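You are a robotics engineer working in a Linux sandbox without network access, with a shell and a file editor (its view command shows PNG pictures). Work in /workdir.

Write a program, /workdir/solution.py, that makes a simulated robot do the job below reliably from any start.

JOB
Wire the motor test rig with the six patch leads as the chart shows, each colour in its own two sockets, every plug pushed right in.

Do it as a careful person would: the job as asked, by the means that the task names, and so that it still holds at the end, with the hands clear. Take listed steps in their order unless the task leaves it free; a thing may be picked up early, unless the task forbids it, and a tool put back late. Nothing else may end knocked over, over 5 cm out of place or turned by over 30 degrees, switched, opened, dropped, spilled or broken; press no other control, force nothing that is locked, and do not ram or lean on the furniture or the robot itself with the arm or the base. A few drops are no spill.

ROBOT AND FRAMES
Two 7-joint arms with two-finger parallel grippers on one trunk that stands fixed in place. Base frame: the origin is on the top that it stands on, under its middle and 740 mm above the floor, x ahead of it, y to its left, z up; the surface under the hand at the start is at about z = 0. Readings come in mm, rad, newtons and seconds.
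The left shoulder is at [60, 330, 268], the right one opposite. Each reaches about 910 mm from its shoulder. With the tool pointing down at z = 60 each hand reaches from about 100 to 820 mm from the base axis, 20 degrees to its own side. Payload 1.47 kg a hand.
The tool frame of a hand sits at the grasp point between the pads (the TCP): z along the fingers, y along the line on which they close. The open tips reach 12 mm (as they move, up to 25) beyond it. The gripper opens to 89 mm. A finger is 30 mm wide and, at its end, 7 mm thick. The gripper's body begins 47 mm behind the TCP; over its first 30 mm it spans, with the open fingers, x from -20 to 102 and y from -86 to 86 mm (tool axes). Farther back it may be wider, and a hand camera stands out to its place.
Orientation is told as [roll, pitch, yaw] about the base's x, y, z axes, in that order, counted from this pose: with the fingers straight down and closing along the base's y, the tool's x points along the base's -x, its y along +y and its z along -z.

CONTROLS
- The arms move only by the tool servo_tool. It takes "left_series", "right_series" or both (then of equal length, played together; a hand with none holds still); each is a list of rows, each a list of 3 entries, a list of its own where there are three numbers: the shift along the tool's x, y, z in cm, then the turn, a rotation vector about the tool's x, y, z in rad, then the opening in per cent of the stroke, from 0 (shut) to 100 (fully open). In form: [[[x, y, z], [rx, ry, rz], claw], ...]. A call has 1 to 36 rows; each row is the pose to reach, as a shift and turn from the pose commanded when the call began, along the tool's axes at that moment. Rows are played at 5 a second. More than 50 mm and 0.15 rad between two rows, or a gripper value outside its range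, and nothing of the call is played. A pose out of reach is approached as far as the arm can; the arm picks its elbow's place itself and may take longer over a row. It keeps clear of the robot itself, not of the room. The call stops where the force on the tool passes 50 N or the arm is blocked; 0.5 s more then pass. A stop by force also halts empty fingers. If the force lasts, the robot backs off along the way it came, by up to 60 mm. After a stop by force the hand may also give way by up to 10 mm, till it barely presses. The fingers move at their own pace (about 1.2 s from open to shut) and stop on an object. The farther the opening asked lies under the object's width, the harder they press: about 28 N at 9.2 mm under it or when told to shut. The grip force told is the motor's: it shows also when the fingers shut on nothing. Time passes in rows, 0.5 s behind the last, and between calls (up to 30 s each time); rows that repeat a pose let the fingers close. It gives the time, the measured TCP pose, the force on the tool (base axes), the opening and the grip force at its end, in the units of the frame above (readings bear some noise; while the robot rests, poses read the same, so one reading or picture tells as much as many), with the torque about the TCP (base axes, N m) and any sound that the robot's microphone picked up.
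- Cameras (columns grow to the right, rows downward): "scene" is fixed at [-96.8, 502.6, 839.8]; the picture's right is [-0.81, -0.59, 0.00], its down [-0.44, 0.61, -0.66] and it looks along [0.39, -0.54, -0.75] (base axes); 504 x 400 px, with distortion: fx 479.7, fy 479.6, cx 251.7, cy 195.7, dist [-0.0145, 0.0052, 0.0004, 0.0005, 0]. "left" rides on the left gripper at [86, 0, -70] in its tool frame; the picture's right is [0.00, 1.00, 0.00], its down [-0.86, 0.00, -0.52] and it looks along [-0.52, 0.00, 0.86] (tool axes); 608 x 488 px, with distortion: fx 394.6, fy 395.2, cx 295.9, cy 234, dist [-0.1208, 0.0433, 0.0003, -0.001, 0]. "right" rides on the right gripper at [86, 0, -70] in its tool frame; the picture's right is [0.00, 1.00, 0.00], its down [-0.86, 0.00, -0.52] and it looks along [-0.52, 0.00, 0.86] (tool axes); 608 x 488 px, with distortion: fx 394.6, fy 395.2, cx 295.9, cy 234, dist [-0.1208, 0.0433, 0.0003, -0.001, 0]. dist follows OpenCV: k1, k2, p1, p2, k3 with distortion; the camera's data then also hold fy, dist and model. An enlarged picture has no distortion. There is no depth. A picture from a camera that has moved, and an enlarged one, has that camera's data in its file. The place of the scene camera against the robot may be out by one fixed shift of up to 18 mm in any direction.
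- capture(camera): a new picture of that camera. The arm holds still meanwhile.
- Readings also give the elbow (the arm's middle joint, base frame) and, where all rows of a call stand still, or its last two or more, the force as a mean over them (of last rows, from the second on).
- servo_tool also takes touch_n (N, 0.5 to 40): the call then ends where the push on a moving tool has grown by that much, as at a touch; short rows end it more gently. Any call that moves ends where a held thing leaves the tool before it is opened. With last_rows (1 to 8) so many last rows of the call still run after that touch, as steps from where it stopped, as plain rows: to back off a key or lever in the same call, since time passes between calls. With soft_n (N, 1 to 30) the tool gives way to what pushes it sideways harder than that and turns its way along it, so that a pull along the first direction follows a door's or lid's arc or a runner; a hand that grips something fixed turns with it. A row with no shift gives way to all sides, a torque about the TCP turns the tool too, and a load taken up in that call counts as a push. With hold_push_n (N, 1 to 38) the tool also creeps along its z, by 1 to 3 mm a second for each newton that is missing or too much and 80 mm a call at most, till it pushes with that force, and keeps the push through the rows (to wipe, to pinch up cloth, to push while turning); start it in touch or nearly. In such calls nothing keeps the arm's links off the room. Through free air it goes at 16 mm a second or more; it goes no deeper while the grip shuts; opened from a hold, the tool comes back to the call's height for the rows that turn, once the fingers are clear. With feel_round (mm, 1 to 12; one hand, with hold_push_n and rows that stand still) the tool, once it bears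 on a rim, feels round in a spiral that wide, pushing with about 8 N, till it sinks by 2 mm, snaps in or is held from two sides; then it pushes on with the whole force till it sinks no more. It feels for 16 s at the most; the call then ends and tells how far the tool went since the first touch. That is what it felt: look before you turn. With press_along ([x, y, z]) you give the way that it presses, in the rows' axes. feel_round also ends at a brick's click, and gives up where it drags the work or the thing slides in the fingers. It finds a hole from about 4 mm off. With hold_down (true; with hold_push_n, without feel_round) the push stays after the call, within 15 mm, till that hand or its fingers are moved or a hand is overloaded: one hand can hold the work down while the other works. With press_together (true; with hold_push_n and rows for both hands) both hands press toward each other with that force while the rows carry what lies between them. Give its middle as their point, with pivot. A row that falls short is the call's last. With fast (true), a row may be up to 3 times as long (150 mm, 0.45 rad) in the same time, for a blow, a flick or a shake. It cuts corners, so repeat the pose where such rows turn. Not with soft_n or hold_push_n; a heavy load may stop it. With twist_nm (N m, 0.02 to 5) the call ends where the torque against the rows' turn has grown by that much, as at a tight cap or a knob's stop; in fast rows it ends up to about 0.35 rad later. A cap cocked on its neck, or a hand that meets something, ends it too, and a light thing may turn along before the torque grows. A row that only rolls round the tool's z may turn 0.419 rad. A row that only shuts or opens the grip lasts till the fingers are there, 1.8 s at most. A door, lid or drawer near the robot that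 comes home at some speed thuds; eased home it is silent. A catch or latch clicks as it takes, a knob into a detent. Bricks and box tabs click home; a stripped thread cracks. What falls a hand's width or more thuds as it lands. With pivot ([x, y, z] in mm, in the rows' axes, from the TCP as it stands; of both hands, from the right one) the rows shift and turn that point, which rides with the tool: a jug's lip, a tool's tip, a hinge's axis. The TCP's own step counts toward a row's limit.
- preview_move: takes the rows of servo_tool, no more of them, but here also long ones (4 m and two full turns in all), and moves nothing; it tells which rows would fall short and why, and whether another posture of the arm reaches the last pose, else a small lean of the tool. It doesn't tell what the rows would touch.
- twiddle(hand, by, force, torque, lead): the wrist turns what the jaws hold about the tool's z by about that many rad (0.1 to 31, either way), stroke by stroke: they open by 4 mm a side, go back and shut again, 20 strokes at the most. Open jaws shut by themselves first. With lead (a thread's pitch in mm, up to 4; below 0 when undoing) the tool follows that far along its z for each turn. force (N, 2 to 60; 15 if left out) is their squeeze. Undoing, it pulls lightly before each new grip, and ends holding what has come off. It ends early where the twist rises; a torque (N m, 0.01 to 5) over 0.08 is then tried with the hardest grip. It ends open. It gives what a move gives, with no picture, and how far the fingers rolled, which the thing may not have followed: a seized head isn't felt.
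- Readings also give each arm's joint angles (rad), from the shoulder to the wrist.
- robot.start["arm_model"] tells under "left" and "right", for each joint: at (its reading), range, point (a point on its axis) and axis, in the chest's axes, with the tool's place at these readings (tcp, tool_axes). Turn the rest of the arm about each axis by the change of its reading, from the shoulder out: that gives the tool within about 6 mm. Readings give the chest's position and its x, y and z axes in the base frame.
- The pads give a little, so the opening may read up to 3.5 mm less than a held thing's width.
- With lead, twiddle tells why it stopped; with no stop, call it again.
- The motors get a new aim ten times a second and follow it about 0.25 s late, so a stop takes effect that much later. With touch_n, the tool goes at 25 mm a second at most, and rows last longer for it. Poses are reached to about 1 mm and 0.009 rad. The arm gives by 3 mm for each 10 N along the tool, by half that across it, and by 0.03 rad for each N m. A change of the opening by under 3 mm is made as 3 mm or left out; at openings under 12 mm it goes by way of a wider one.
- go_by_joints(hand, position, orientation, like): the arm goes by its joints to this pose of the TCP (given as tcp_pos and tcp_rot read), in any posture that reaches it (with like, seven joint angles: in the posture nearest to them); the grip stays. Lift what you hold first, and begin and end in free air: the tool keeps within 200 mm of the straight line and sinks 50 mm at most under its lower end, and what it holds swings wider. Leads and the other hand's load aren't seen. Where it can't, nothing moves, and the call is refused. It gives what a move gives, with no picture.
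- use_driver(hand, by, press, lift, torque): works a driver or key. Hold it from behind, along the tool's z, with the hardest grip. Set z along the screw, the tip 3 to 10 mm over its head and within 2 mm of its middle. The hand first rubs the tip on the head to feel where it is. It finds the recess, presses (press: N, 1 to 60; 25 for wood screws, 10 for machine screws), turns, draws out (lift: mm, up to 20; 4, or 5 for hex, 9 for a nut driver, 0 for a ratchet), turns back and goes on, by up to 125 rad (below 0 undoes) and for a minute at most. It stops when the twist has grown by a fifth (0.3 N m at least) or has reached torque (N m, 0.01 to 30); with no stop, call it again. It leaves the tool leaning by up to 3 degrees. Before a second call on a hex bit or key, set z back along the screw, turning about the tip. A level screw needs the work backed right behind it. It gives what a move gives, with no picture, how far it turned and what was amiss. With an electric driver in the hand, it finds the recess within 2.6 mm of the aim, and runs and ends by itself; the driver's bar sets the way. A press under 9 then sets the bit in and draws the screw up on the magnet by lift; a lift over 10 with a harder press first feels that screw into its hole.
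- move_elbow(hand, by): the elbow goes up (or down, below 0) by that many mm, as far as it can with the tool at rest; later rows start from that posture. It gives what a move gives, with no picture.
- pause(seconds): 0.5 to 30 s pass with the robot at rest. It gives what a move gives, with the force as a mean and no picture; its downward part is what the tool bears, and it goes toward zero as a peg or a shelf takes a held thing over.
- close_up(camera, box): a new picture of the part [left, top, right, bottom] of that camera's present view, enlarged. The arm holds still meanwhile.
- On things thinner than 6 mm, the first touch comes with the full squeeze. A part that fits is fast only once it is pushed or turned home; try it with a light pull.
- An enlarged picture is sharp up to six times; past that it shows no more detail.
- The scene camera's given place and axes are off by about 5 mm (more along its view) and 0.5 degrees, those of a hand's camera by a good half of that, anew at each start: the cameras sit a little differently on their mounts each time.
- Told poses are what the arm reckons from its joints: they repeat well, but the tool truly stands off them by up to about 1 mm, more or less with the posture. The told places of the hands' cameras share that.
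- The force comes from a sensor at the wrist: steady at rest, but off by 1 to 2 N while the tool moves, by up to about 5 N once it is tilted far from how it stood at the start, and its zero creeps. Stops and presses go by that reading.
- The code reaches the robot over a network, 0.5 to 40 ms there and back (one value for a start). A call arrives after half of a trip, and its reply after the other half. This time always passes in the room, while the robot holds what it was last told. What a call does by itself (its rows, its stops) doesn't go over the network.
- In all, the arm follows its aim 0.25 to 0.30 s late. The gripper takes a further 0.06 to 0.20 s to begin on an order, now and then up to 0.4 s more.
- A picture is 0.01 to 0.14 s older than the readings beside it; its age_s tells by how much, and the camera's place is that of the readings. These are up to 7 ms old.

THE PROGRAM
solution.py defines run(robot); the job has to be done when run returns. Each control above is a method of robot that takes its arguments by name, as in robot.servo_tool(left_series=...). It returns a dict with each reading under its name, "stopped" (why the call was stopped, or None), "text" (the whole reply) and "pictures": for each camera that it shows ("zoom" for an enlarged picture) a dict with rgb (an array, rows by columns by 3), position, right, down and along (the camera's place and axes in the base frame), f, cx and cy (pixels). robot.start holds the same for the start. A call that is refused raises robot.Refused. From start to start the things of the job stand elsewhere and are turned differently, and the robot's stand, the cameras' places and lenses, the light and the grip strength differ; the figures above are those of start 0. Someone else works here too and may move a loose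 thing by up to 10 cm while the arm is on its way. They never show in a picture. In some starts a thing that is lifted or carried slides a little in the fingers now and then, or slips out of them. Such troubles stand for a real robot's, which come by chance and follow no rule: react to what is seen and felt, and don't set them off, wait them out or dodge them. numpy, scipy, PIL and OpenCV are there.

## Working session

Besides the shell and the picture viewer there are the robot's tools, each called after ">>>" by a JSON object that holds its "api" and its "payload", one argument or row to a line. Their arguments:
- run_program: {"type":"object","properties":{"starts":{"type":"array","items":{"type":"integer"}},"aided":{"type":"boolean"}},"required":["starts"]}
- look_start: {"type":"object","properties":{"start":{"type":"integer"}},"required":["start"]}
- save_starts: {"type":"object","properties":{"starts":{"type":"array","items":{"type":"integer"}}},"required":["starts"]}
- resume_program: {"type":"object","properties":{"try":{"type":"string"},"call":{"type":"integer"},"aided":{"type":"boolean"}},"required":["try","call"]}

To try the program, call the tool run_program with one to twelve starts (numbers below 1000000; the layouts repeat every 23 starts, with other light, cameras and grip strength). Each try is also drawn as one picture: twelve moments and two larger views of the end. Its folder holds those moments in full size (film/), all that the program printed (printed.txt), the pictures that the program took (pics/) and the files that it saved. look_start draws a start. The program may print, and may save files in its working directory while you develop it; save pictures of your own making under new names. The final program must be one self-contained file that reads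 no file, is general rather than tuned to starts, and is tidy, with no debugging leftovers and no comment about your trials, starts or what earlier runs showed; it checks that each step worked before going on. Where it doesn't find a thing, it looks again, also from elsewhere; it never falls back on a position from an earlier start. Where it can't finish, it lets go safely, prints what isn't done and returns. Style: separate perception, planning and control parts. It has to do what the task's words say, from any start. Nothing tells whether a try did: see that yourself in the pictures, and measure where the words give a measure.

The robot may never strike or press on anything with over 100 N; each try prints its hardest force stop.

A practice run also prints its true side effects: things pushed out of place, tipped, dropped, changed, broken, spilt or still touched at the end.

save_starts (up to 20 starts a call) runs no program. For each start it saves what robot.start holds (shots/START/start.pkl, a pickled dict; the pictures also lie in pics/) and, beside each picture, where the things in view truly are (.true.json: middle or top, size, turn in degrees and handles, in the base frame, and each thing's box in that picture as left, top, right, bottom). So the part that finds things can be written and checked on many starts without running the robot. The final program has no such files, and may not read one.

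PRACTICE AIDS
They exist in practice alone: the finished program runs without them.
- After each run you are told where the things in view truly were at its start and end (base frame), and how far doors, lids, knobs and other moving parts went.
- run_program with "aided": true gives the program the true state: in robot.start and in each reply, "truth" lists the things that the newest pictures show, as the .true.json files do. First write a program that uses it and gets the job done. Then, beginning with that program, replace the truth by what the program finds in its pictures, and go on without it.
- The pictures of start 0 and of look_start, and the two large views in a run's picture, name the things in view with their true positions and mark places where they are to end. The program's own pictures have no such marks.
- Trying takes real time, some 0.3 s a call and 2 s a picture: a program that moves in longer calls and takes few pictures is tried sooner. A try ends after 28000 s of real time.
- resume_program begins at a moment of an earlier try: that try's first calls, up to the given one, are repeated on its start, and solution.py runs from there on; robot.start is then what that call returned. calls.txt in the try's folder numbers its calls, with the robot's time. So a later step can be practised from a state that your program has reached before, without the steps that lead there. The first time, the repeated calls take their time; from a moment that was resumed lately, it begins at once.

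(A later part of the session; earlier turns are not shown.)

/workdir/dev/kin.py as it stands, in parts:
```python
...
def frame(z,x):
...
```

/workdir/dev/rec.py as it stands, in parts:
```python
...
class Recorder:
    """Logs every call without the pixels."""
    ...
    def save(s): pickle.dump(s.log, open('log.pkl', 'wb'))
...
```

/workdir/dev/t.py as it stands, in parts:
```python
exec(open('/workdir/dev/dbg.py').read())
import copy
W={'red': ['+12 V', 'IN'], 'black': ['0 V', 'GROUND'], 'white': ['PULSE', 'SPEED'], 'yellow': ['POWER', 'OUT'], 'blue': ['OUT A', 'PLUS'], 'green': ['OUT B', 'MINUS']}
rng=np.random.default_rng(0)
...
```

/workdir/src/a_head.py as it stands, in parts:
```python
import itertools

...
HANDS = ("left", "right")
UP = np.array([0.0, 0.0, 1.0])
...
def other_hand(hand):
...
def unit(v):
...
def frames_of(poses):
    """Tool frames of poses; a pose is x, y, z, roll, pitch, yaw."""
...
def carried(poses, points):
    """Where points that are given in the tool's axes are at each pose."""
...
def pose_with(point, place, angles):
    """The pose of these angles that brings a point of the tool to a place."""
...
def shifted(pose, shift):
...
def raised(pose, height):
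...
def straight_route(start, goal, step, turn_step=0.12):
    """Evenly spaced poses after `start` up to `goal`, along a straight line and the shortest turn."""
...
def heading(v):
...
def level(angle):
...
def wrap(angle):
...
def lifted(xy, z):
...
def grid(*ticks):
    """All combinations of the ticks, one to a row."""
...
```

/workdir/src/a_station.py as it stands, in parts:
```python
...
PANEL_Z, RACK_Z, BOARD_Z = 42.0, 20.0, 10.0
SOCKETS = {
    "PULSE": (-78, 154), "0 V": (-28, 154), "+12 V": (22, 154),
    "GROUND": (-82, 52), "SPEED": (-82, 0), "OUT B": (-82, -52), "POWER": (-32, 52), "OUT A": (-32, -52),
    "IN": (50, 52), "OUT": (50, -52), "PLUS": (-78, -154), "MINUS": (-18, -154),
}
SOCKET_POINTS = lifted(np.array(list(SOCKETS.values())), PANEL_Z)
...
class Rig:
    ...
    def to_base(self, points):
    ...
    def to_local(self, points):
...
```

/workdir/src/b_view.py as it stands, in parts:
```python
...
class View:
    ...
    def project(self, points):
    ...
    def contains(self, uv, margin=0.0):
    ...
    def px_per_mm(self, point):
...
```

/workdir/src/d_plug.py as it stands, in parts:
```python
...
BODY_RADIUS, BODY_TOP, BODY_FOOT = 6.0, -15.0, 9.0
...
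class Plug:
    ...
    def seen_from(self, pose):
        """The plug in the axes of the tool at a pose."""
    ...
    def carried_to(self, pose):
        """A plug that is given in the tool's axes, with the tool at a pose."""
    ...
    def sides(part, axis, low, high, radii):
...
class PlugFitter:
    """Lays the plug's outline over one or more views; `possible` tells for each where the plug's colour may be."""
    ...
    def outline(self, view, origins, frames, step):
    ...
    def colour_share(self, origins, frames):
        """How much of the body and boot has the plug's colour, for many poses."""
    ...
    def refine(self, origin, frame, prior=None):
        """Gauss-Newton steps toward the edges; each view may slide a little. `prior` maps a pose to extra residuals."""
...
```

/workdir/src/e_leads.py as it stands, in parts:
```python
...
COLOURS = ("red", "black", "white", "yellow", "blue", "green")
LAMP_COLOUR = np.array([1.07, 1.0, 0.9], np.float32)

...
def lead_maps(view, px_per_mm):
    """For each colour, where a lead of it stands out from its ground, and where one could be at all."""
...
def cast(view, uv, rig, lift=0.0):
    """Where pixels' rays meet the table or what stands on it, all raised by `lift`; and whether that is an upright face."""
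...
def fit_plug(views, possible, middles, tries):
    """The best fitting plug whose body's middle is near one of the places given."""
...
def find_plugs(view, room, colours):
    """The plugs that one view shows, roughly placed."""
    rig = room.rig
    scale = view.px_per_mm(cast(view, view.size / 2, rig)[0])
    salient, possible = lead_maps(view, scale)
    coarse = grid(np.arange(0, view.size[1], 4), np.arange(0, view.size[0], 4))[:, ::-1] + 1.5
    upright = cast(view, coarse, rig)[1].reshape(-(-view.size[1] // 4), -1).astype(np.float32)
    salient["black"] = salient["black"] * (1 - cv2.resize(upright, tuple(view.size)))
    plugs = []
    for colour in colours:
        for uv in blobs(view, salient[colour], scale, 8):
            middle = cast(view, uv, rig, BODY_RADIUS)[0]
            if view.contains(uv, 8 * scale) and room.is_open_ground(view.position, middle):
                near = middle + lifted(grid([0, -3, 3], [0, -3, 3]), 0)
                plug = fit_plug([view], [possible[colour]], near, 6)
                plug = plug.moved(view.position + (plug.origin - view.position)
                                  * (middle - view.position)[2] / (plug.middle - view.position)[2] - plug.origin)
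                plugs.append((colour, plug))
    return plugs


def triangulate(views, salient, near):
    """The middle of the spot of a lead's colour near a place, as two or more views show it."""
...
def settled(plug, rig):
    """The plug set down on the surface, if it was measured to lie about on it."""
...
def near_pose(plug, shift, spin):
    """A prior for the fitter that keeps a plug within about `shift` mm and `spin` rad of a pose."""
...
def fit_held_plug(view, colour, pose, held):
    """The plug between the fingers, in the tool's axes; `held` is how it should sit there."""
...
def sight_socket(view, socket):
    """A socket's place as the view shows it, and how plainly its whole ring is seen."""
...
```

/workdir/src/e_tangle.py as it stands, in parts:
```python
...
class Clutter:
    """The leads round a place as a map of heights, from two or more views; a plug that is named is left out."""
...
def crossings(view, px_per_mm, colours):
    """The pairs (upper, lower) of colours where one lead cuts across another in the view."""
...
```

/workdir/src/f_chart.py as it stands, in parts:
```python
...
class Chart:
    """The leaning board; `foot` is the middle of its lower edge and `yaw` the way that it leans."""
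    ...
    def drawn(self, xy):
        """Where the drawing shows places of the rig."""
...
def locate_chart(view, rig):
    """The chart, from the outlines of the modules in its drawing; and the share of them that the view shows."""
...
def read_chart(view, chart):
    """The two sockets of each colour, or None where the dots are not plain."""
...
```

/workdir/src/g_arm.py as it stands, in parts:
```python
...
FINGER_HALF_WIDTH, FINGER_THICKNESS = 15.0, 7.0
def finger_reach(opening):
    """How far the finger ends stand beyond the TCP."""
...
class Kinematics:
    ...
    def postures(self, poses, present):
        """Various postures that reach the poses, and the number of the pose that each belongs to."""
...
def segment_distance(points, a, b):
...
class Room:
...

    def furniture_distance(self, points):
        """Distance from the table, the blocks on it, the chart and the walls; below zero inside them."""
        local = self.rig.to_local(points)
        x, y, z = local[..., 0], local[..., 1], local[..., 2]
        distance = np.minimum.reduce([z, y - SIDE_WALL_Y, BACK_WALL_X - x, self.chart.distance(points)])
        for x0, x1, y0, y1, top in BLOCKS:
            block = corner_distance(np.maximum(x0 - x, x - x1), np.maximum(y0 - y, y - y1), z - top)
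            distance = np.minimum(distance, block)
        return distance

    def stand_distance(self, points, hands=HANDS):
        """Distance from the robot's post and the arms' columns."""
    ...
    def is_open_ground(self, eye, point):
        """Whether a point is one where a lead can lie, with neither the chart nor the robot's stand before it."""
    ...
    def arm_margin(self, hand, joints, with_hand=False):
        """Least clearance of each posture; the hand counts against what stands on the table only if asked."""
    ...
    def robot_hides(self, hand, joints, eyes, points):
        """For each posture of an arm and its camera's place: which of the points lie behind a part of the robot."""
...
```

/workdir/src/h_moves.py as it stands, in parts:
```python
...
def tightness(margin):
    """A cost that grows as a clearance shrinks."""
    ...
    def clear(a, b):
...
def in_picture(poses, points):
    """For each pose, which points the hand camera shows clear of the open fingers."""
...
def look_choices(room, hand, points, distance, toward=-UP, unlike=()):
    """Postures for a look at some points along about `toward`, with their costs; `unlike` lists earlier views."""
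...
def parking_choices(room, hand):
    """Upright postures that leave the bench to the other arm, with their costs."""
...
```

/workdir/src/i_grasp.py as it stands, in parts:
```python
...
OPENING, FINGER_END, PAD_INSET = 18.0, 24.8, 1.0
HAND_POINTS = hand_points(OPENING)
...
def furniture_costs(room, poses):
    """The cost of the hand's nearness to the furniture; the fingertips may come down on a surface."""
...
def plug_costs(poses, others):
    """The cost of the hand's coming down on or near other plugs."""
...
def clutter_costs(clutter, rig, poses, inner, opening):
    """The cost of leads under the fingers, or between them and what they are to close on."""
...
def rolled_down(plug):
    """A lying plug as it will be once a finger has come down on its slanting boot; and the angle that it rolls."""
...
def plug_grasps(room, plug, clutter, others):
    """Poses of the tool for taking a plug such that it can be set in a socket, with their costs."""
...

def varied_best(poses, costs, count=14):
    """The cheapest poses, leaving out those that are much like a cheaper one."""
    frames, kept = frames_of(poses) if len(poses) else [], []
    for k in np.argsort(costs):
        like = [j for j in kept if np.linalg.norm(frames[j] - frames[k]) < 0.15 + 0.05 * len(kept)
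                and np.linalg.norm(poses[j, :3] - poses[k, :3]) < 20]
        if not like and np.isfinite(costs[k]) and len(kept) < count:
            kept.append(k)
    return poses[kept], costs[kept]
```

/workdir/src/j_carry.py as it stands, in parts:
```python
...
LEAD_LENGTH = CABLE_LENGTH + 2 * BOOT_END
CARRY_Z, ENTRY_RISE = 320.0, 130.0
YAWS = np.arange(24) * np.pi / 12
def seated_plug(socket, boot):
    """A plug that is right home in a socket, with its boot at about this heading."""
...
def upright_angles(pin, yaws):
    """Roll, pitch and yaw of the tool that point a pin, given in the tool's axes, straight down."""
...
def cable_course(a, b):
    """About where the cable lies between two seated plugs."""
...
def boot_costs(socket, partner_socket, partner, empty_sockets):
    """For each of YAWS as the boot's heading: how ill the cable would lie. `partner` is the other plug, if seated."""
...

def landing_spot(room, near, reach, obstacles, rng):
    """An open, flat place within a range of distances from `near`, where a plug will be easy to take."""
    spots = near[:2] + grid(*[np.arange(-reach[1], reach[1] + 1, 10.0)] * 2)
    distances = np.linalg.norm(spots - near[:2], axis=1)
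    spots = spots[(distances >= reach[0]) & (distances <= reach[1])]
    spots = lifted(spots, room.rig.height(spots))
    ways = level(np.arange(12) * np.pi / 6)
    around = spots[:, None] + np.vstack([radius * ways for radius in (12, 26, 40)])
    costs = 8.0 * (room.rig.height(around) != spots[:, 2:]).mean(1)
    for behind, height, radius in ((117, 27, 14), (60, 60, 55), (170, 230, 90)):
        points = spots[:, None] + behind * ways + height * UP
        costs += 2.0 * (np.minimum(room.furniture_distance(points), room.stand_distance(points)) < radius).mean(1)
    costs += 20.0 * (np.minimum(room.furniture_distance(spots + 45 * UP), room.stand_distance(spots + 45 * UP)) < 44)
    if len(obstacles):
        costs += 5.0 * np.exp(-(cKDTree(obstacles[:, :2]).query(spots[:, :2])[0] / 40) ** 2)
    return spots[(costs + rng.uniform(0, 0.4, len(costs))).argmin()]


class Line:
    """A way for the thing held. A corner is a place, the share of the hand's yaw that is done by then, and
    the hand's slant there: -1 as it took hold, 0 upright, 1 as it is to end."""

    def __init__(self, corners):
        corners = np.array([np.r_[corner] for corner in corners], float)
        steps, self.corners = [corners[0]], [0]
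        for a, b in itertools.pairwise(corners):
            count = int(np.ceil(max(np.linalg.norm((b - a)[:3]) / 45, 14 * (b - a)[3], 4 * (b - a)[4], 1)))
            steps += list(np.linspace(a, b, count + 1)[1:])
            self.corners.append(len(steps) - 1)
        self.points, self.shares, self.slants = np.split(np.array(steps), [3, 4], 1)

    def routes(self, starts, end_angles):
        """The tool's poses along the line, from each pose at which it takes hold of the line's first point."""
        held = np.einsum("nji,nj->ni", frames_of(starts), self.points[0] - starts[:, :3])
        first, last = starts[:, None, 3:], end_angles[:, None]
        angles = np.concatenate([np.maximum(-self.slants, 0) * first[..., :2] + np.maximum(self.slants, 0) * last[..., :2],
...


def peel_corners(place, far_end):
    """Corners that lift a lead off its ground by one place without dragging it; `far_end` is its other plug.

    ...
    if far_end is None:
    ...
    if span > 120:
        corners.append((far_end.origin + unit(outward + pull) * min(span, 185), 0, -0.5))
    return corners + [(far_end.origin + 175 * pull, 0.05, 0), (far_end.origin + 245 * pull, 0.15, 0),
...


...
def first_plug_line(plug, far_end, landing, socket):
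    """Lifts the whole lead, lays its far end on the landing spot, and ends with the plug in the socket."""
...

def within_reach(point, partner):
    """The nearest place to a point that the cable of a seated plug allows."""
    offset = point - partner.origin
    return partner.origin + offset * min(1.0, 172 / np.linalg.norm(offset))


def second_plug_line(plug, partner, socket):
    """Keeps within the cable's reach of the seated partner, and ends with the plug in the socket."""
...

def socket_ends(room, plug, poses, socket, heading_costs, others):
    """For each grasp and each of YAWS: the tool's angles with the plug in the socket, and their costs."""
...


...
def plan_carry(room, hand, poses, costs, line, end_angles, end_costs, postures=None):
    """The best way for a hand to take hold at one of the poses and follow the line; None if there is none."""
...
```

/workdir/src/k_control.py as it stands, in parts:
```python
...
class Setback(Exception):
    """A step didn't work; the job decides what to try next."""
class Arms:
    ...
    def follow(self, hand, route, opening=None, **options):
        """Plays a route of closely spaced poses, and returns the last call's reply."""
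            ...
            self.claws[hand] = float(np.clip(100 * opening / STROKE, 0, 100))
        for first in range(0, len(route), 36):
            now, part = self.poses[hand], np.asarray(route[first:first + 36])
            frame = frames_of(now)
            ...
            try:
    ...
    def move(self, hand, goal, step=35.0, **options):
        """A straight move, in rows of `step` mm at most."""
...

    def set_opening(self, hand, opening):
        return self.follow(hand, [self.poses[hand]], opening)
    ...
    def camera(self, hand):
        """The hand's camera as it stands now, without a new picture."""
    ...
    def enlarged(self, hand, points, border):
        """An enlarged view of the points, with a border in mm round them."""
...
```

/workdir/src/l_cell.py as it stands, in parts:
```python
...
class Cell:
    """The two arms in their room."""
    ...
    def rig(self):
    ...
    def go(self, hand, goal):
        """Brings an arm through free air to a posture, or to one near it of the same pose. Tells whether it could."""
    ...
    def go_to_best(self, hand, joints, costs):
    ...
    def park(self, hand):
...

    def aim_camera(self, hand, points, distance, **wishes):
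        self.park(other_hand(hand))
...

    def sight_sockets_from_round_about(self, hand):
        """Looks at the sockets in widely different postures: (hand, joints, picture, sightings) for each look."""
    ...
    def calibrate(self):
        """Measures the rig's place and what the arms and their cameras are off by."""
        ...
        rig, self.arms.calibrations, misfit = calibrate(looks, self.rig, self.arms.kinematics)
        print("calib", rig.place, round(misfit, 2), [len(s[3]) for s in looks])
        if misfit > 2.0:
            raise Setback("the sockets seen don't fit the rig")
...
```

```bash
cd /workdir; python3 - <<'E'
s=open('src/j_carry.py').read()
a=s.index('def landing_spot('); b=s.index('class Line:')
s=s[:a]+'''def ground_spots(rig, near, nearest, farthest, step):
    """Places on the table and what stands on it, within a range of distances from a point."""
    spots = near[:2] + grid(*[np.arange(-farthest, farthest + 1, step)] * 2)
    distances = np.linalg.norm(spots - near[:2], axis=1)
    spots = spots[(distances >= nearest) & (distances <= farthest)]
    return lifted(spots, rig.height(spots))


def spot_costs(room, spots, obstacles, colour):
    """How ill each spot suits as an open, flat place where a plug will be easy to see and to take."""
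    def room_at(points):
        return np.minimum(room.furniture_distance(points), room.stand_distance(points))

    ways = level(np.arange(12) * np.pi / 6)
    around = spots[:, None] + np.vstack([radius * ways for radius in (12, 26, 40)])
    costs = 8.0 * (room.rig.height(around) != spots[:, 2:]).mean(1) + 20.0 * (room_at(spots + 45 * UP) < 44)
    for behind, height, radius in ((117, 27, 14), (60, 60, 55), (170, 230, 90)):
        costs += 2.0 * (room_at(spots[:, None] + behind * ways + height * UP) < radius).mean(1)
    if len(obstacles):
        costs += 5.0 * np.exp(-(cKDTree(obstacles[:, :2]).query(spots[:, :2])[0] / 40) ** 2)
    shoulders = np.min([np.linalg.norm((spots - arm.shoulder)[:, :2], axis=1) for arm in room.kinematics.values()], 0)
    costs += (np.maximum(250 - shoulders, 0) / 60) ** 2 + (np.maximum(130 - spots[:, 0], 0) / 30) ** 2
    return costs + 2.0 * ((colour == "white") & (spots[:, 2] == PANEL_Z))


def pin_heading_costs(room, hands, spot):
    """For each of YAWS as the pin's heading: how hard a plug that lies flat on the spot would be to take."""
    poses = pose_with(np.array([FINGER_HALF_WIDTH, 0, FINGER_END]), spot + 0.5 * UP - 12 * level(YAWS),
                      np.c_[0 * YAWS, np.full(len(YAWS), -0.65), YAWS])
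    reach = np.full(len(YAWS), 4.0)
    for hand in hands:
        joints, numbers = room.kinematics[hand].postures(poses, room.joints[hand])
        np.minimum.at(reach, numbers, 0.5 * tightness(room.arm_margin(hand, joints) - 10))
    costs = np.minimum(furniture_costs(room, poses) + reach, 4.0)
    return ndimage.gaussian_filter1d(costs, 1.5, mode="wrap")


'''+s[b:]
a=s.index('def socket_ends(')
s=s[:a]+'''def relay_line(pinch, far_end, partner, spot, boot, pin):
    """Carries a lead by its cable and lays the plug on the spot, drawing it sideways so that it falls flat."""
    end = spot + 22 * boot + 4 * UP
    last = [(end + 50 * pin + 45 * UP, 1, 0), (end + 35 * pin + 22 * UP, 1, 0), (end - 10 * pin, 1, 0)]
    if partner:
        high = [within_reach(lifted(point, 135), partner, 150) for point in (pinch, last[0][0])]
        return Line([(pinch, 0, -1), (pinch + 25 * UP, 0, -1), (high[0], 0.1, 0), (high[1], 1, 0)] + last)
    far = end + 130 * boot
    return Line(peel_corners(pinch, far_end) + [(lifted(far, CARRY_Z), 1, 0), (far + 160 * UP, 1, 0)] + last)


'''+s[a:]
s=s.replace("def within_reach(point, partner):","def within_reach(point, partner, reach=172):").replace("min(1.0, 172 / np","min(1.0, reach / np")
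s=s.replace("min(span, 185), 0, -0.5))","min(span, 185), 0, -0.5))")
open('src/j_carry.py','w').write(s)
s=open('src/i_grasp.py').read()
a=s.index('def varied_best(')
s=s[:a]+'''def cable_pinch(room, clutter, colour, plug, others):
    """The best point of the cable near a plug to pinch, the way from the plug along it, and tool poses with costs."""
    points = clutter.points[colour]
    points = points[segment_distance(points, plug.top, plug.tip) > 17]
    places, ways, costs = [plug.boot_end + 2 * plug.boot], [plug.boot], [3.0 * (plug.score < SURE_SCORE)]
    for point in points[np.unique(np.round(points[:, :2] / 5), axis=0, return_index=True)[1]]:
        near = points[np.linalg.norm((points - point)[:, :2], axis=1) < 7]
        if len(near) > 12:
            _, spreads, axes = np.linalg.svd((near - near.mean(0))[:, :2], full_matrices=False)
            places.append(near.mean(0))
            ways.append(lifted(axes[0], 0) * np.sign(axes[0] @ (near.mean(0) - plug.middle)[:2]))
            costs.append(0.5 + np.linalg.norm(places[-1] - plug.boot_end) / 25 + 3 * spreads[1] / spreads[0])
    options = []
    for place, way, cost in zip(places, ways, costs):
        turned, pitch, offset = grid([0, np.pi, 0.3, -0.3, np.pi + 0.3, np.pi - 0.3], [0, -0.35, 0.35], [-11, -5, 0, 5, 11]).T
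        angles = np.c_[0 * pitch, pitch, heading(way) + turned]
        poses = np.array([pose_with(np.array([x, 0, FINGER_END]), place - 9 * UP, a) for x, a in zip(offset, angles)])
        tips = carried(poses, HAND_POINTS[HAND_POINTS[:, 2] > 15])
        poses = raised(poses, np.maximum((room.rig.height(tips, 1.0) - tips[..., 2]).max(1), 0))
        depth = FINGER_END - np.einsum("nj,nj->n", place - poses[:, :3], frames_of(poses)[:, :, 2])
        total = (cost + np.where(depth > 1.0, np.maximum(3 - depth, 0) / 4, np.inf) + 2 * pitch ** 2 + np.abs(np.sin(turned))
                 + furniture_costs(room, poses) + plug_costs(poses, others + [plug])
                 + 0.5 * clutter_costs(clutter, room.rig, poses, OPENING / 2, OPENING))
        options.append((place, unit(lifted(way, 0)), *varied_best(poses, total, 6)))
    return sorted((option for option in options if len(option[3])), key=lambda option: option[3][0])


'''+s[a:]
s=s.replace('"""The best point of the cable near a plug to pinch, the way from the plug along it, and tool poses with costs."""','"""Points of the cable near a plug, the best first: (point, way from the plug along it, tool poses, their costs)."""').replace("def cable_pinch(","def cable_pinches(")
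open('src/i_grasp.py','w').write(s)
s=open('src/e_leads.py').read()
s=s.replace('LAMP_COLOUR =','SURE_SCORE = 0.55\nLAMP_COLOUR =',1)
s=s.replace('''                plugs.append((colour, plug))''','''                in_socket = np.linalg.norm((rig.to_base(SOCKET_POINTS) - middle)[:, :2], axis=1).min() < 16
                if colour == "black" and (rig.height(middle) == BOARD_Z or in_socket and abs(plug.pin[2]) > 0.8):
                    plug.score -= 0.2
                plugs.append((colour, plug))''')
open('src/e_leads.py','w').write(s)
s=open('src/k_control.py').read()
s=s.replace("range(0, len(route), 36)","range(0, len(route), 22)").replace("first + 36","first + 22")
s=s.replace('''    def set_opening(self''','''    def reach_through(self, hand, poses, step=30.0):
        """Goes through free air by way of the poses."""
        starts = [self.poses[hand], *poses]
        self.reach(hand, np.vstack([straight_route(a, b, step) for a, b in itertools.pairwise(starts)]))

    def set_opening(self''')
open('src/k_control.py','w').write(s)
s=open('src/g_arm.py').read()
s=s.replace('''    def furniture_distance(self, points):''','''    def with_posture(self, hand, joints):
        """The room as it would be with one arm in another posture."""
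        room = copy.copy(self)
        room.joints = {**self.joints, hand: joints}
        return room

    def furniture_distance(self, points):''')
open('src/g_arm.py','w').write(s)
s=open('src/a_head.py').read()
s=s.replace("import itertools","import copy\nimport itertools")
open('src/a_head.py','w').write(s)
s=open('src/l_cell.py').read()
a=s.index('    def aim_camera('); b=s.index('    def sight_sockets_from_round_about')
s=s[:a]+'''    def room_for(self, hand):
        """The room as it will be once the other arm is parked."""
        other = other_hand(hand)
        if other in self.parked:
            return self.room
        joints, costs = parking_choices(self.room.with_posture(hand, parking_choices(self.room, hand)[0][-1]), other)
        return self.room.with_posture(other, joints[costs.argmin()])

    def hands_for(self, point):
        """Both hands, the handier for a place first."""
        return sorted(HANDS, key=lambda hand: np.linalg.norm((point - self.arms.kinematics[hand].shoulder)[:2])
                      + 150 * (hand in self.parked))

    def aim_camera(self, points, distance, **wishes):
        """Brings the camera of either hand to look at some points, and returns that hand."""
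        choices = []
        for hand in self.hands_for(np.atleast_2d(points).mean(0)):
            joints, costs = look_choices(self.room_for(hand), hand, points, distance, **wishes)
            choices.append((costs.min(initial=np.inf) + 2.0 * len(choices), hand, joints, costs))
            if choices[0][0] < 5.0:
                break
        for _, hand, joints, costs in sorted(choices, key=lambda choice: choice[0]):
            try:
                self.park(other_hand(hand))
                self.go_to_best(hand, joints, costs)
                return hand
            except Setback:
                continue
        raise Setback("neither camera can be brought there")

'''+s[b:]
s=s.replace('''        print("calib", rig.place, round(misfit, 2), [len(s[3]) for s in looks])\n''','''        debug("calib", rig.place, round(misfit, 2), [len(s[3]) for s in looks])\n''')
s+='''
    def read_wiring(self):
        """Finds the chart, and reads from it the two sockets of each colour."""
        guess, views = Chart(self.rig.to_base([180.0, 0.0, 0.0]), self.rig.place[2]), []
        points = guess.drawn(grid([-150, 0, 140], [-230, 0, 230]))
        for _ in range(4):
            views.append(self.arms.view(self.aim_camera(points, 480.0, toward=-guess.facing, unlike=views)))
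            chart, share = locate_chart(views[-1], self.rig)
            wiring = read_chart(views[-1], chart) if share > 0.8 else None
            if wiring:
                self.room.chart = chart
                return wiring
        raise Setback("the chart can't be read")
'''
open('src/l_cell.py','w').write(s)
E
cat > src/m_lookout.py <<'E'

# ======================================================================
# Control: looking for the plugs, and measuring them
# ======================================================================

class Lookout:
    """Knows where the loose plugs were last seen, and which lead lay across which."""

    def __init__(self, cell):
        self.cell = cell
        spots = cell.rig.to_base(lifted(grid(np.arange(-320, 390, 40), np.arange(-500, 500, 40)), 0))
        spots = lifted(spots, cell.rig.height(spots))
        self.spots = spots[[cell.room.is_open_ground(spot + 400 * UP, spot + 5 * UP) for spot in spots]]
        racks = cell.rig.to_base(lifted(grid(np.linspace(-120, 120, 5), [-304, 304]), RACK_Z))
        self.hints = {colour: racks for colour in COLOURS}
        self.plugs = {colour: [] for colour in COLOURS}
        self.crossings = set()

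    def urgency(self, seated):
        """For each spot, how far it is from where a plug that is still missing should be; inf if none can be there."""
        distances = np.full(len(self.spots), np.inf)
        for colour, partners in seated.items():
            known = partners + [plug for plug in self.plugs[colour] if plug.score > SURE_SCORE]
            if len(known) < 2:
                here = cKDTree(self.hints[colour][:, :2]).query(self.spots[:, :2])[0]
                if known:
                    here[np.linalg.norm((self.spots - known[0].origin)[:, :2], axis=1) > LEAD_LENGTH + 10] = np.inf
                distances = np.minimum(distances, here)
        return distances

    def note(self, view, seated):
        """Adds what a view shows to what is known."""
        for colour, plug in find_plugs(view, self.cell.room, list(seated)):
            gaps = [np.linalg.norm((plug.middle - partner.middle)[:2]) for partner in seated[colour]]
            if plug.score > (0.48 if colour in ("black", "white") else 0.35) and all(13 < gap < 235 for gap in gaps):
                plugs = sorted(self.plugs[colour] + [plug], key=lambda p: -p.score)
                self.plugs[colour] = [p for i, p in enumerate(plugs)
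                                      if all(np.linalg.norm((p.middle - q.middle)[:2]) > 13 for q in plugs[:i])][:3]
        scale = view.px_per_mm(cast(view, view.size / 2, self.cell.rig)[0])
        self.crossings |= crossings(view, scale, list(seated))

    def search(self, seated):
        """Looks for the loose plugs of some colours; `seated` lists for each of them its plug that is home, if any."""
        arms, unseen = self.cell.arms, np.ones(len(self.spots), bool)
        self.plugs.update({colour: [] for colour in seated})
        self.crossings = {pair for pair in self.crossings if not set(pair) <= set(seated)}
        while np.isfinite(urgency := np.where(unseen, self.urgency(seated), np.inf)).any():
            first = urgency.argmin()
            group = (np.linalg.norm(self.spots - self.spots[first], axis=1) < 300) & (urgency < urgency[first] + 95)
            unseen[first] = False
            try:
                hand = self.cell.aim_camera(self.spots[group], 380.0)
            except Setback:
                continue
            pose, eye = arms.poses[hand][None], arms.camera(hand).position
            shown = in_picture(pose, self.spots)[0] & ~self.cell.room.robot_hides(hand, arms.joints[hand][None], eye[None], self.spots)[0]
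            unseen[first] = shown[first]
            unseen &= shown | (np.linalg.norm(self.spots - self.spots[first], axis=1) > 45)
            while np.isfinite(urgency := np.where(unseen & shown, self.urgency(seated), np.inf)).any():
                first = urgency.argmin()
                near = (np.linalg.norm(self.spots - self.spots[first], axis=1) < 110) & (urgency < urgency[first] + 95)
                view = arms.enlarged(hand, self.spots[near].mean(0), 112.0)
                self.note(view, seated)
                unseen &= ~(shown & view.contains(view.project(self.spots), 50))
                unseen[first] = False
        for colour, partners in seated.items():
            plugs = self.plugs[colour]
            self.plugs[colour] = [p for p in plugs if np.linalg.norm(p.origin - plugs[0].origin) < 235][:2 - len(partners)]
            if plugs:
                self.hints[colour] = np.array([plug.middle for plug in self.plugs[colour]])
        debug("search", {c: [(self.cell.rig.to_local(p.origin).round().tolist(), round(p.score, 2)) for p in self.plugs[c]] for c in seated}, self.crossings)

    def close_views(self, place, count):
        """Enlarged views of a place: one from above, the others from different sides."""
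        views = []
        for _ in range(count):
            try:
                views.append(self.cell.arms.enlarged(self.cell.aim_camera(place, 210.0, unlike=views), place, 48.0))
            except Setback:
                if len(views) < 2:
                    raise
        return views

    def measure(self, colour, rough):
        """The exact pose of a plug that was seen, and the leads round it."""
        views = self.close_views(rough.middle, 3)
        salient, possible = zip(*(lead_maps(view, view.px_per_mm(rough.middle)) for view in views))
        middle = triangulate(views, [maps[colour] for maps in salient], rough.middle)
        middles = np.vstack([middle, middle + 3 * np.eye(3), middle - 3 * np.eye(3), rough.middle])
        plug = fit_plug(views, [maps[colour] for maps in possible], middles, 10)
        debug("measure", colour, plug=plug, views=views, rig=self.cell.rig)
        return settled(plug, self.cell.rig), Clutter(views, self.cell.rig, plug.middle, colour, plug)

    def others(self, plug):
        """The loose plugs but for one."""
        return [p for plugs in self.plugs.values() for p in plugs
                if p.score > SURE_SCORE and np.linalg.norm((p.middle - plug.middle)[:2]) > 8]

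    def loose_leads(self, but):
        """Points where the loose leads, but for one colour's, lie."""
        return [np.linspace(plugs[0].middle, plugs[-1].middle, 10) for colour, plugs in self.plugs.items()
                if plugs and colour != but]
E
cat > src/n_handwork.py <<'E'

# ======================================================================
# Control: taking, setting in and pressing home
# ======================================================================

PRESS_POINT = np.array([-14.3, 0.0, 23.5])
SEATED_TOP = BODY_FOOT - BODY_TOP


class Handwork:
    def __init__(self, cell):
        self.cell, self.arms = cell, cell.arms

    def lower(self, hand, goal, touch, step=1.5):
        """Goes slowly toward a pose until it is there or touches; returns how far above it the hand stopped."""
        reply = self.arms.move(hand, goal, step, touch_n=touch)
        debug("lower", round(self.arms.poses[hand][2] - goal[2], 1), reply["stopped"], self.arms.forces[hand])
        return self.arms.poses[hand][2] - goal[2]

    def come_above(self, carry):
        hand = carry.hand
        self.cell.park(other_hand(hand))
        if abs(self.arms.openings[hand] - OPENING) > 1.5:
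            self.arms.set_opening(hand, OPENING)
        if not self.cell.go(hand, carry.entry):
            raise Setback(f"the {hand} arm has no way to the plug")
        self.arms.reach_through(hand, [raised(carry.route[0], 40.0)])

    def drift(self, hand, colour, plug):
        """Looks from above the grasp whether the plug is still there, and returns how far off it seems."""
        if not in_picture(self.arms.poses[hand][None], plug.middle[None]).all():
            return np.zeros(3)
        view = self.arms.enlarged(hand, plug.middle, 30.0)
        fitter = PlugFitter([view], [lead_maps(view, view.px_per_mm(plug.middle))[1][colour]], plug.middle)
        seen = fitter.refine(plug.origin, plug.frame, near_pose(plug, 1.5, 0.01))
        debug("drift", seen.middle - plug.middle, plug=seen, views=[view], rig=self.cell.rig)
        if fitter.colour_share(seen.origin[None], seen.frame[None])[0] < 0.3:
            raise Setback(f"the {colour} plug is no longer where it was")
        return (seen.middle - plug.middle) * (seen.score > 0.5)

    def take(self, hand, pose, widths):
        """Comes down to a pose, shuts the fingers, and checks that what they hold is of the right width."""
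        if self.lower(hand, raised(pose, 5.0), 8.0, 5.0) > 3 or self.lower(hand, raised(pose, -0.6), 3.5, 1.0) > 4.0:
            raise Setback("something is in the fingers' way")
        self.arms.set_opening(hand, 0.0)
        debug("shut", self.arms.openings[hand], self.arms.forces[hand])
        if not widths[0] < self.arms.openings[hand] < widths[1]:
            raise Setback(f"the fingers shut to {self.arms.openings[hand]:.1f} mm")

    def carry(self, hand, poses, width):
        self.arms.reach_through(hand, poses, 25.0)
        if self.arms.openings[hand] < width:
            raise Setback("the lead slipped out of the fingers")

    def let_go(self, hand, rise=ENTRY_RISE):
        self.arms.set_opening(hand, OPENING + 2)
        self.arms.reach_through(hand, [raised(self.arms.poses[hand], height) for height in (10.0, rise)])

    def inspect(self, hand, colour, held, socket):
        """From just short of the socket: how the plug sits in the fingers, where the socket is, and whether it is free."""
        angles = self.arms.poses[hand][3:]
        pose = pose_with(held.tip, socket + 24 * level(angles[2]) + 16 * UP, angles)
        self.arms.reach_through(hand, [pose])
        pose = self.arms.poses[hand]
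        view = self.arms.enlarged(hand, [held.carried_to(pose).middle, socket], 20.0)
        seen, (place, plainness) = fit_held_plug(view, colour, pose, held), sight_socket(view, socket)
        debug("inspect", seen.tip - held.tip, place - socket, round(plainness, 2), plug=seen.carried_to(pose), views=[view], rig=self.cell.rig)
        return seen if seen.score > 0.3 else held, place if plainness > 0.2 else socket, plainness > 0.2

    def set_in(self, hand, held, socket):
        """Lowers the pin into the socket as far as the fingers allow, and returns the plug as it stands there."""
        angles = upright_angles(held.pin, self.arms.poses[hand][5])
        if angles[1] > np.radians(70):
            raise Setback("the plug has turned too far in the fingers")
        goal = pose_with(held.origin, socket + (BODY_FOOT + 1.5) * UP, angles)
        goal = raised(goal, max(PANEL_Z + 0.3 - carried(goal, HAND_POINTS)[:, 2].min(), 0))

        def depth():
            return PANEL_Z - held.carried_to(self.arms.poses[hand]).tip[2]

        mouth = pose_with(held.tip, socket + 3 * UP, angles)
        self.arms.reach_through(hand, [raised(mouth, 9.0), mouth])
        self.lower(hand, goal, 9.0)
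        debug("depth", round(depth(), 1))
        if depth() < 4.0:
            self.arms.reach_through(hand, [raised(mouth, -2.0)])
            reply = self.arms.follow(hand, [self.arms.poses[hand]] * 3, hold_push_n=9.0, feel_round=4.0,
                                     press_along=(-UP @ frames_of(mouth)).tolist())
            debug("feel", round(depth(), 1), reply["text"][:300])
        if depth() < 6.0 or self.arms.openings[hand] < 9:
            raise Setback("the pin didn't go into the socket")
        return held.carried_to(self.arms.poses[hand])

    def press(self, hand, socket):
        """Pushes on the top of the plug in a socket with the shut fingers, and tells whether it is home."""
        angles = self.arms.poses[hand][3:]
        point = PRESS_POINT if angles[1] > 0.15 else np.array([0.0, 0.0, finger_reach(0)])
        top = pose_with(point, socket + SEATED_TOP * UP, angles)
        self.arms.set_opening(hand, 0.0)
        self.arms.reach_through(hand, [raised(top, 14.0)])
        for force in (22.0, 32.0):
            reply = self.arms.move(hand, raised(top, -14.0), 2.0, touch_n=force)
            proud = self.arms.poses[hand][2] - top[2]
            snapped = "snap" in reply["text"]
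            debug("press", round(proud, 1), snapped, reply["stopped"], self.arms.forces[hand])
            self.arms.reach_through(hand, [raised(top, 14.0)])
            home = -2.5 < proud < (2.5 if snapped else 1.3)
            if home or proud < -2.5:
                break
        self.arms.reach_through(hand, [raised(top, ENTRY_RISE)])
        return home

    def withdraw(self, hand):
        """Sets down whatever the hand holds, and lifts it clear."""
        pose = self.arms.poses[hand]
        height = self.cell.room.furniture_distance(carried(pose, HAND_POINTS)).min()
        if self.arms.claws[hand] == 0 and self.arms.openings[hand] > 1.0:
            self.arms.move(hand, raised(pose, -max(height - 12, 0)), 5.0, touch_n=5.0)
            height = min(height, 12)
        self.arms.set_opening(hand, OPENING)
        if height < ENTRY_RISE - 20:
            self.arms.move(hand, raised(self.arms.poses[hand], ENTRY_RISE - height), 20.0)
E
cat > src/o_job.py <<'E'

# ======================================================================
# The job
# ======================================================================

GOOD_COST, WORST_COST = 4.5, 9.0
PREFERRED_ORDER = ("red", "blue", "green", "yellow", "black", "white")


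class Job:
    def __init__(self, robot):
        self.cell = Cell(robot)
        self.arms, self.work = self.cell.arms, Handwork(self.cell)
        self.wiring, self.lookout = {}, None
        self.seated = {}
        self.tries = dict.fromkeys(COLOURS, 0)
        self.failed_grasps = []

    def prepare(self):
        self.cell.calibrate()
        self.wiring = self.cell.read_wiring()
        self.lookout = Lookout(self.cell)

    def socket(self, name):
        return self.cell.rig.sockets[name]

    def seated_of(self, colour):
        return [self.seated[name] for name in self.wiring[colour] if name in self.seated]

    def obstacles(self, colour):
        """Points where a plug of this colour should not be laid down."""
        courses = [cable_course(*self.seated_of(c)) for c in COLOURS if len(self.seated_of(c)) == 2]
        sockets = [self.socket(name)[None] for name in [*self.seated, *self.wiring[colour]]]
        return np.vstack(courses + sockets + self.lookout.loose_leads(colour))

    def best_carry(self, place, plan):
        """The cheapest of the carries that `plan` makes for each hand; the second hand is asked only if need be."""
        best = None
        for penalty, hand in zip((0.0, 0.5), self.cell.hands_for(place)):
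            if best is None or best.cost > GOOD_COST:
                for carry in filter(None, plan(hand, self.cell.room_for(hand))):
                    carry.cost += penalty
                    best = carry if best is None or carry.cost < best.cost else best
        return best

    def with_failures(self, poses, costs):
        """The costs of grasps, raised for those like one that has failed."""
        for failed in self.failed_grasps:
            costs = costs + 3.0 * ((np.linalg.norm(poses[:, :3] - failed[:3], axis=1) < 8)
                                   & (np.linalg.norm(frames_of(poses) - frames_of(failed), axis=(1, 2)) < 0.4))
        return costs

    def plan_insertion(self, colour, plug, clutter, far_end):
        """The best carry of a plug into a free socket of its colour, or None."""
        room, others = self.cell.room, list(self.seated.values())
        rolled, roll = rolled_down(plug)
        poses, costs = plug_grasps(room, rolled, clutter, others + self.lookout.others(plug))
        debug("grasps", costs[:3], round(np.degrees(roll)))
        if len(poses) == 0:
            return None
        costs = self.with_failures(poses, costs) + 1.5 * roll ** 2
        empty = [self.socket(name) for name in SOCKETS if name not in self.seated and name not in self.wiring[colour]]
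        errands = []
        for name, other in itertools.permutations(self.wiring[colour]):
            if name not in self.seated:
                socket, partner = self.socket(name), self.seated.get(other)
                headings = boot_costs(socket, self.socket(other), partner, empty)
                if partner:
                    landing, line = None, second_plug_line(rolled, partner, socket)
                else:
                    spots = ground_spots(room.rig, socket, 90, 150, 10)
                    spot_cost = spot_costs(room, spots, self.obstacles(colour), colour)
                    landing = spots[spot_cost.argmin()]
                    headings += 0.5 * spot_cost.min() + 0.5 * np.maximum(np.abs(wrap(YAWS - heading(landing - socket))) - 1.6, 0)
                    line = first_plug_line(rolled, far_end, landing, socket)
                errands.append((name, landing, line, socket_ends(room, rolled, poses, socket, headings - 0.5, others)))

        def plan(hand, room):
            for name, landing, line, ends in errands:
                carry = plan_carry(room, hand, poses, costs, line, *ends)
                if carry:
                    carry.plug, carry.held, carry.socket, carry.landing = plug, rolled.seen_from(carry.route[0]), name, landing
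                yield carry

        return self.best_carry(plug.origin, plan)

    def insert(self, colour, carry):
        hand, work = carry.hand, self.work
        debug("insert", colour, carry.socket, hand, round(carry.cost, 1), carry.route[0], carry.route[-1][3:], None if carry.landing is None else self.cell.rig.to_local(carry.landing))
        self.failed_grasps.append(carry.route[0])
        work.come_above(carry)
        grasp = shifted(carry.route[0], work.drift(hand, colour, carry.plug))
        work.take(hand, grasp, (10.0, 13.6))
        if carry.landing is not None:
            self.lookout.plugs[colour], self.lookout.hints[colour] = [], carry.landing[None]
        work.carry(hand, carry.route[1:carry.line.corners[-2]], 9.0)
        held, socket, free = work.inspect(hand, colour, carry.held, self.socket(carry.socket))
        standing = work.set_in(hand, held, socket)
        work.let_go(hand, 36.0)
        if not work.press(hand, lifted(standing.tip, PANEL_Z)):
            raise Setback(f"the {colour} plug is not home in {carry.socket}")
        self.seated[carry.socket] = seated_plug(self.socket(carry.socket), heading(standing.boot))
        self.lookout.plugs[colour] = []
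        debug("SEATED", colour, carry.socket)

    def plan_relay(self, colour, plug, clutter, far_end):
        """The best carry by the cable to a place where the plug will be easier to take, or None."""
        room, obstacles, partner = self.cell.room, self.obstacles(colour), (self.seated_of(colour) or [None])[0]
        pinches = cable_pinches(room, clutter, colour, plug, list(self.seated.values()) + self.lookout.others(plug))
        pinches = sorted(((place, way, poses, self.with_failures(poses, costs)) for place, way, poses, costs in pinches),
                         key=lambda pinch: pinch[3].min())
        spots = ground_spots(room.rig, partner.origin, 90, 160, 10) if partner else ground_spots(room.rig, plug.origin, 0, 420, 20)
        spot_cost = spot_costs(room, spots, obstacles, colour) + self.cell.rng.uniform(0, 0.6, len(spots))
        spot = spots[(spot_cost + np.linalg.norm(spots - plug.origin, axis=1) / 500).argmin()]
        if partner:
            boot_cost = 0.7 * wrap(YAWS - heading(partner.origin - spot)) ** 2
        else:
            far = spot + 150 * level(YAWS)
            boot_cost = 0.4 * np.minimum(spot_costs(room, lifted(far, room.rig.height(far)), obstacles, colour), 30)
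        pin_cost = pin_heading_costs(self.cell.room_for(hand := self.cell.hands_for(spot)[0]), [hand], spot)
        lays = sorted((boot_cost[k] + pin_cost[(k + side) % 24], YAWS[k], YAWS[(k + side) % 24]) for k in range(24) for side in (-6, 6))
        for (place, way, poses, costs), (_, boot, pin) in itertools.product(pinches[:4], lays[:9:4]):
            line = relay_line(place, far_end, partner, spot, level(boot), level(pin))
            ends = np.zeros((len(poses), 3, 3))
            ends[..., 2] = poses[:, 5:] + boot - heading(way) + np.array([0, -0.4, 0.4])
            end_costs = np.tile([0, 0.5, 0.5], (len(poses), 1)) + np.array([furniture_costs(room, pose_with(
                np.array([0, 0, FINGER_END]), line.points[-1], angles)) for angles in ends])
            carry = self.best_carry(place, lambda hand, room: [plan_carry(room, hand, poses, costs, line, ends, end_costs)])
            if carry:
                carry.landing = spot
                return carry
        return None

    def relay(self, colour, carry):
        hand, work = carry.hand, self.work
        debug("relay", colour, hand, round(carry.cost, 1), carry.route[0], self.cell.rig.to_local(carry.landing))
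        self.failed_grasps.append(carry.route[0])
        work.come_above(carry)
        work.take(hand, carry.route[0], (0.9, 7.5))
        self.lookout.hints[colour] = carry.landing[None]
        above = carry.line.corners[-2]
        work.carry(hand, carry.route[1:above + 1], 0.9)
        work.lower(hand, carry.route[-1], 5.0, 5.0)
        work.let_go(hand)

    def next_colour(self):
        """A lead that is half done, else one that lies uppermost; None when all are done."""
        begun = [c for c in COLOURS if len(self.seated_of(c)) == 1]
        fresh = [c for c in COLOURS if not self.seated_of(c)]
        urgent = [c for c in begun if self.tries[c] < 4 or not fresh]
        if urgent:
            colour = min(urgent, key=self.tries.get)
            self.lookout.search({colour: self.seated_of(colour)})
            return colour
        if not fresh:
            return None
        self.lookout.search({c: [] for c in fresh})
        return min(fresh, key=lambda c: 4 * sum(lower == c and upper in fresh for upper, lower in self.lookout.crossings)
                   + 3 * (2 - sum(p.score > SURE_SCORE for p in self.lookout.plugs[c]))
                   + 1.5 * self.tries[c] + 0.5 * PREFERRED_ORDER.index(c))

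    def advance(self, colour):
        """Seats one plug of a colour, or else lays the lead out better."""
        self.tries[colour] += 1
        seen, measured, best = self.lookout.plugs[colour], [], None
        if not seen:
            raise Setback(f"no loose {colour} plug is to be seen")
        for rough in sorted(seen, key=lambda p: plug_grasps(self.cell.room, rolled_down(p)[0], None, [])[1].min(initial=5.0)):
            far_end = next((p for p in seen if p is not rough), None)
            plug, clutter = self.lookout.measure(colour, rough)
            measured.append((plug, clutter, far_end))
            carry = self.plan_insertion(colour, *measured[-1]) if plug.score > SURE_SCORE - 0.05 else None
            if carry and (best is None or carry.cost < best.cost):
                best = carry
            if best and best.cost < GOOD_COST:
                break
        if best is None or best.cost > WORST_COST:
            relays = [carry for carry in (self.plan_relay(colour, *m) for m in measured if m[0].score > 0.3) if carry]
            if relays:
                return self.relay(colour, min(relays, key=lambda carry: carry.cost))
        if best is None:
            raise Setback(f"no way to take the {colour} lead")
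        self.insert(colour, best)
        self.tries[colour] = 0

    def wire(self):
        for _ in range(60):
            try:
                colour = self.next_colour()
                if colour is None or self.tries[colour] >= 10:
                    return
                self.advance(colour)
            except Setback as setback:
                print("Setback:", setback)
                for hand in set(HANDS) - self.cell.parked:
                    self.work.withdraw(hand)
E
cat > dev/main.py <<'E'
import traceback
_R=[None]; _n=[0]
def debug(*a, plug=None, views=(), rig=None):
    r=_R[0]; extra=''
    if plug is not None:
        _n[0]+=1; ims=[]
        for v in views:
            im=v.rgb[...,::-1].copy(); _,uv,n,l,parts=PlugFitter.outline(None,v,plug.origin[None],plug.frame[None],1.0)
            for p,w in zip(uv[0],l[0]):
                if w>0: cv2.circle(im,(int(round(p[0])),int(round(p[1]))),2,(0,255,0),-1)
            ims.append(cv2.resize(im,(400,320),interpolation=cv2.INTER_AREA))
        cv2.imwrite(f'd{_n[0]:03d}_{a[0]}.jpg',np.hstack(ims))
        extra=f"d{_n[0]:03d} at {rig.to_local(plug.origin).round(1)} tilt {np.degrees(plug.tilt):.0f} boot {np.degrees(np.arcsin(plug.boot[2])):.0f} score {plug.score:.2f}"
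    print(f"[{len(r.log)-1} {r.clock():.0f}s]",*[np.round(x,2) if isinstance(x,np.ndarray) else x for x in a],extra,flush=True)
Recorder.clock=lambda s: next(e[2]['clock'] for e in s.log[::-1] if not isinstance(e[2],str) and 'clock' in e[2])
def run(robot):
    r=_R[0]=Recorder(robot); job=None
    try:
        job=Job(r); job.prepare()
        pickle.dump((job.cell.rig.place,{h:c.errors for h,c in job.arms.calibrations.items()}),open('cal2.pkl','wb'))
        adv=job.advance
        def limited(c):
            if r.clock()>LIMIT: raise KeyboardInterrupt
            adv(c)
        job.advance=limited; job.wire()
        for h in HANDS: job.cell.park(h)
    except BaseException: print(traceback.format_exc()[-600:])
    print('END',len(job.seated) if job else None,round(r.clock())); r.save()
E
echo "LIMIT=420" > dev/lim.py; dev/mk.sh dev/main.py dev/lim.py
```

```text
built
```

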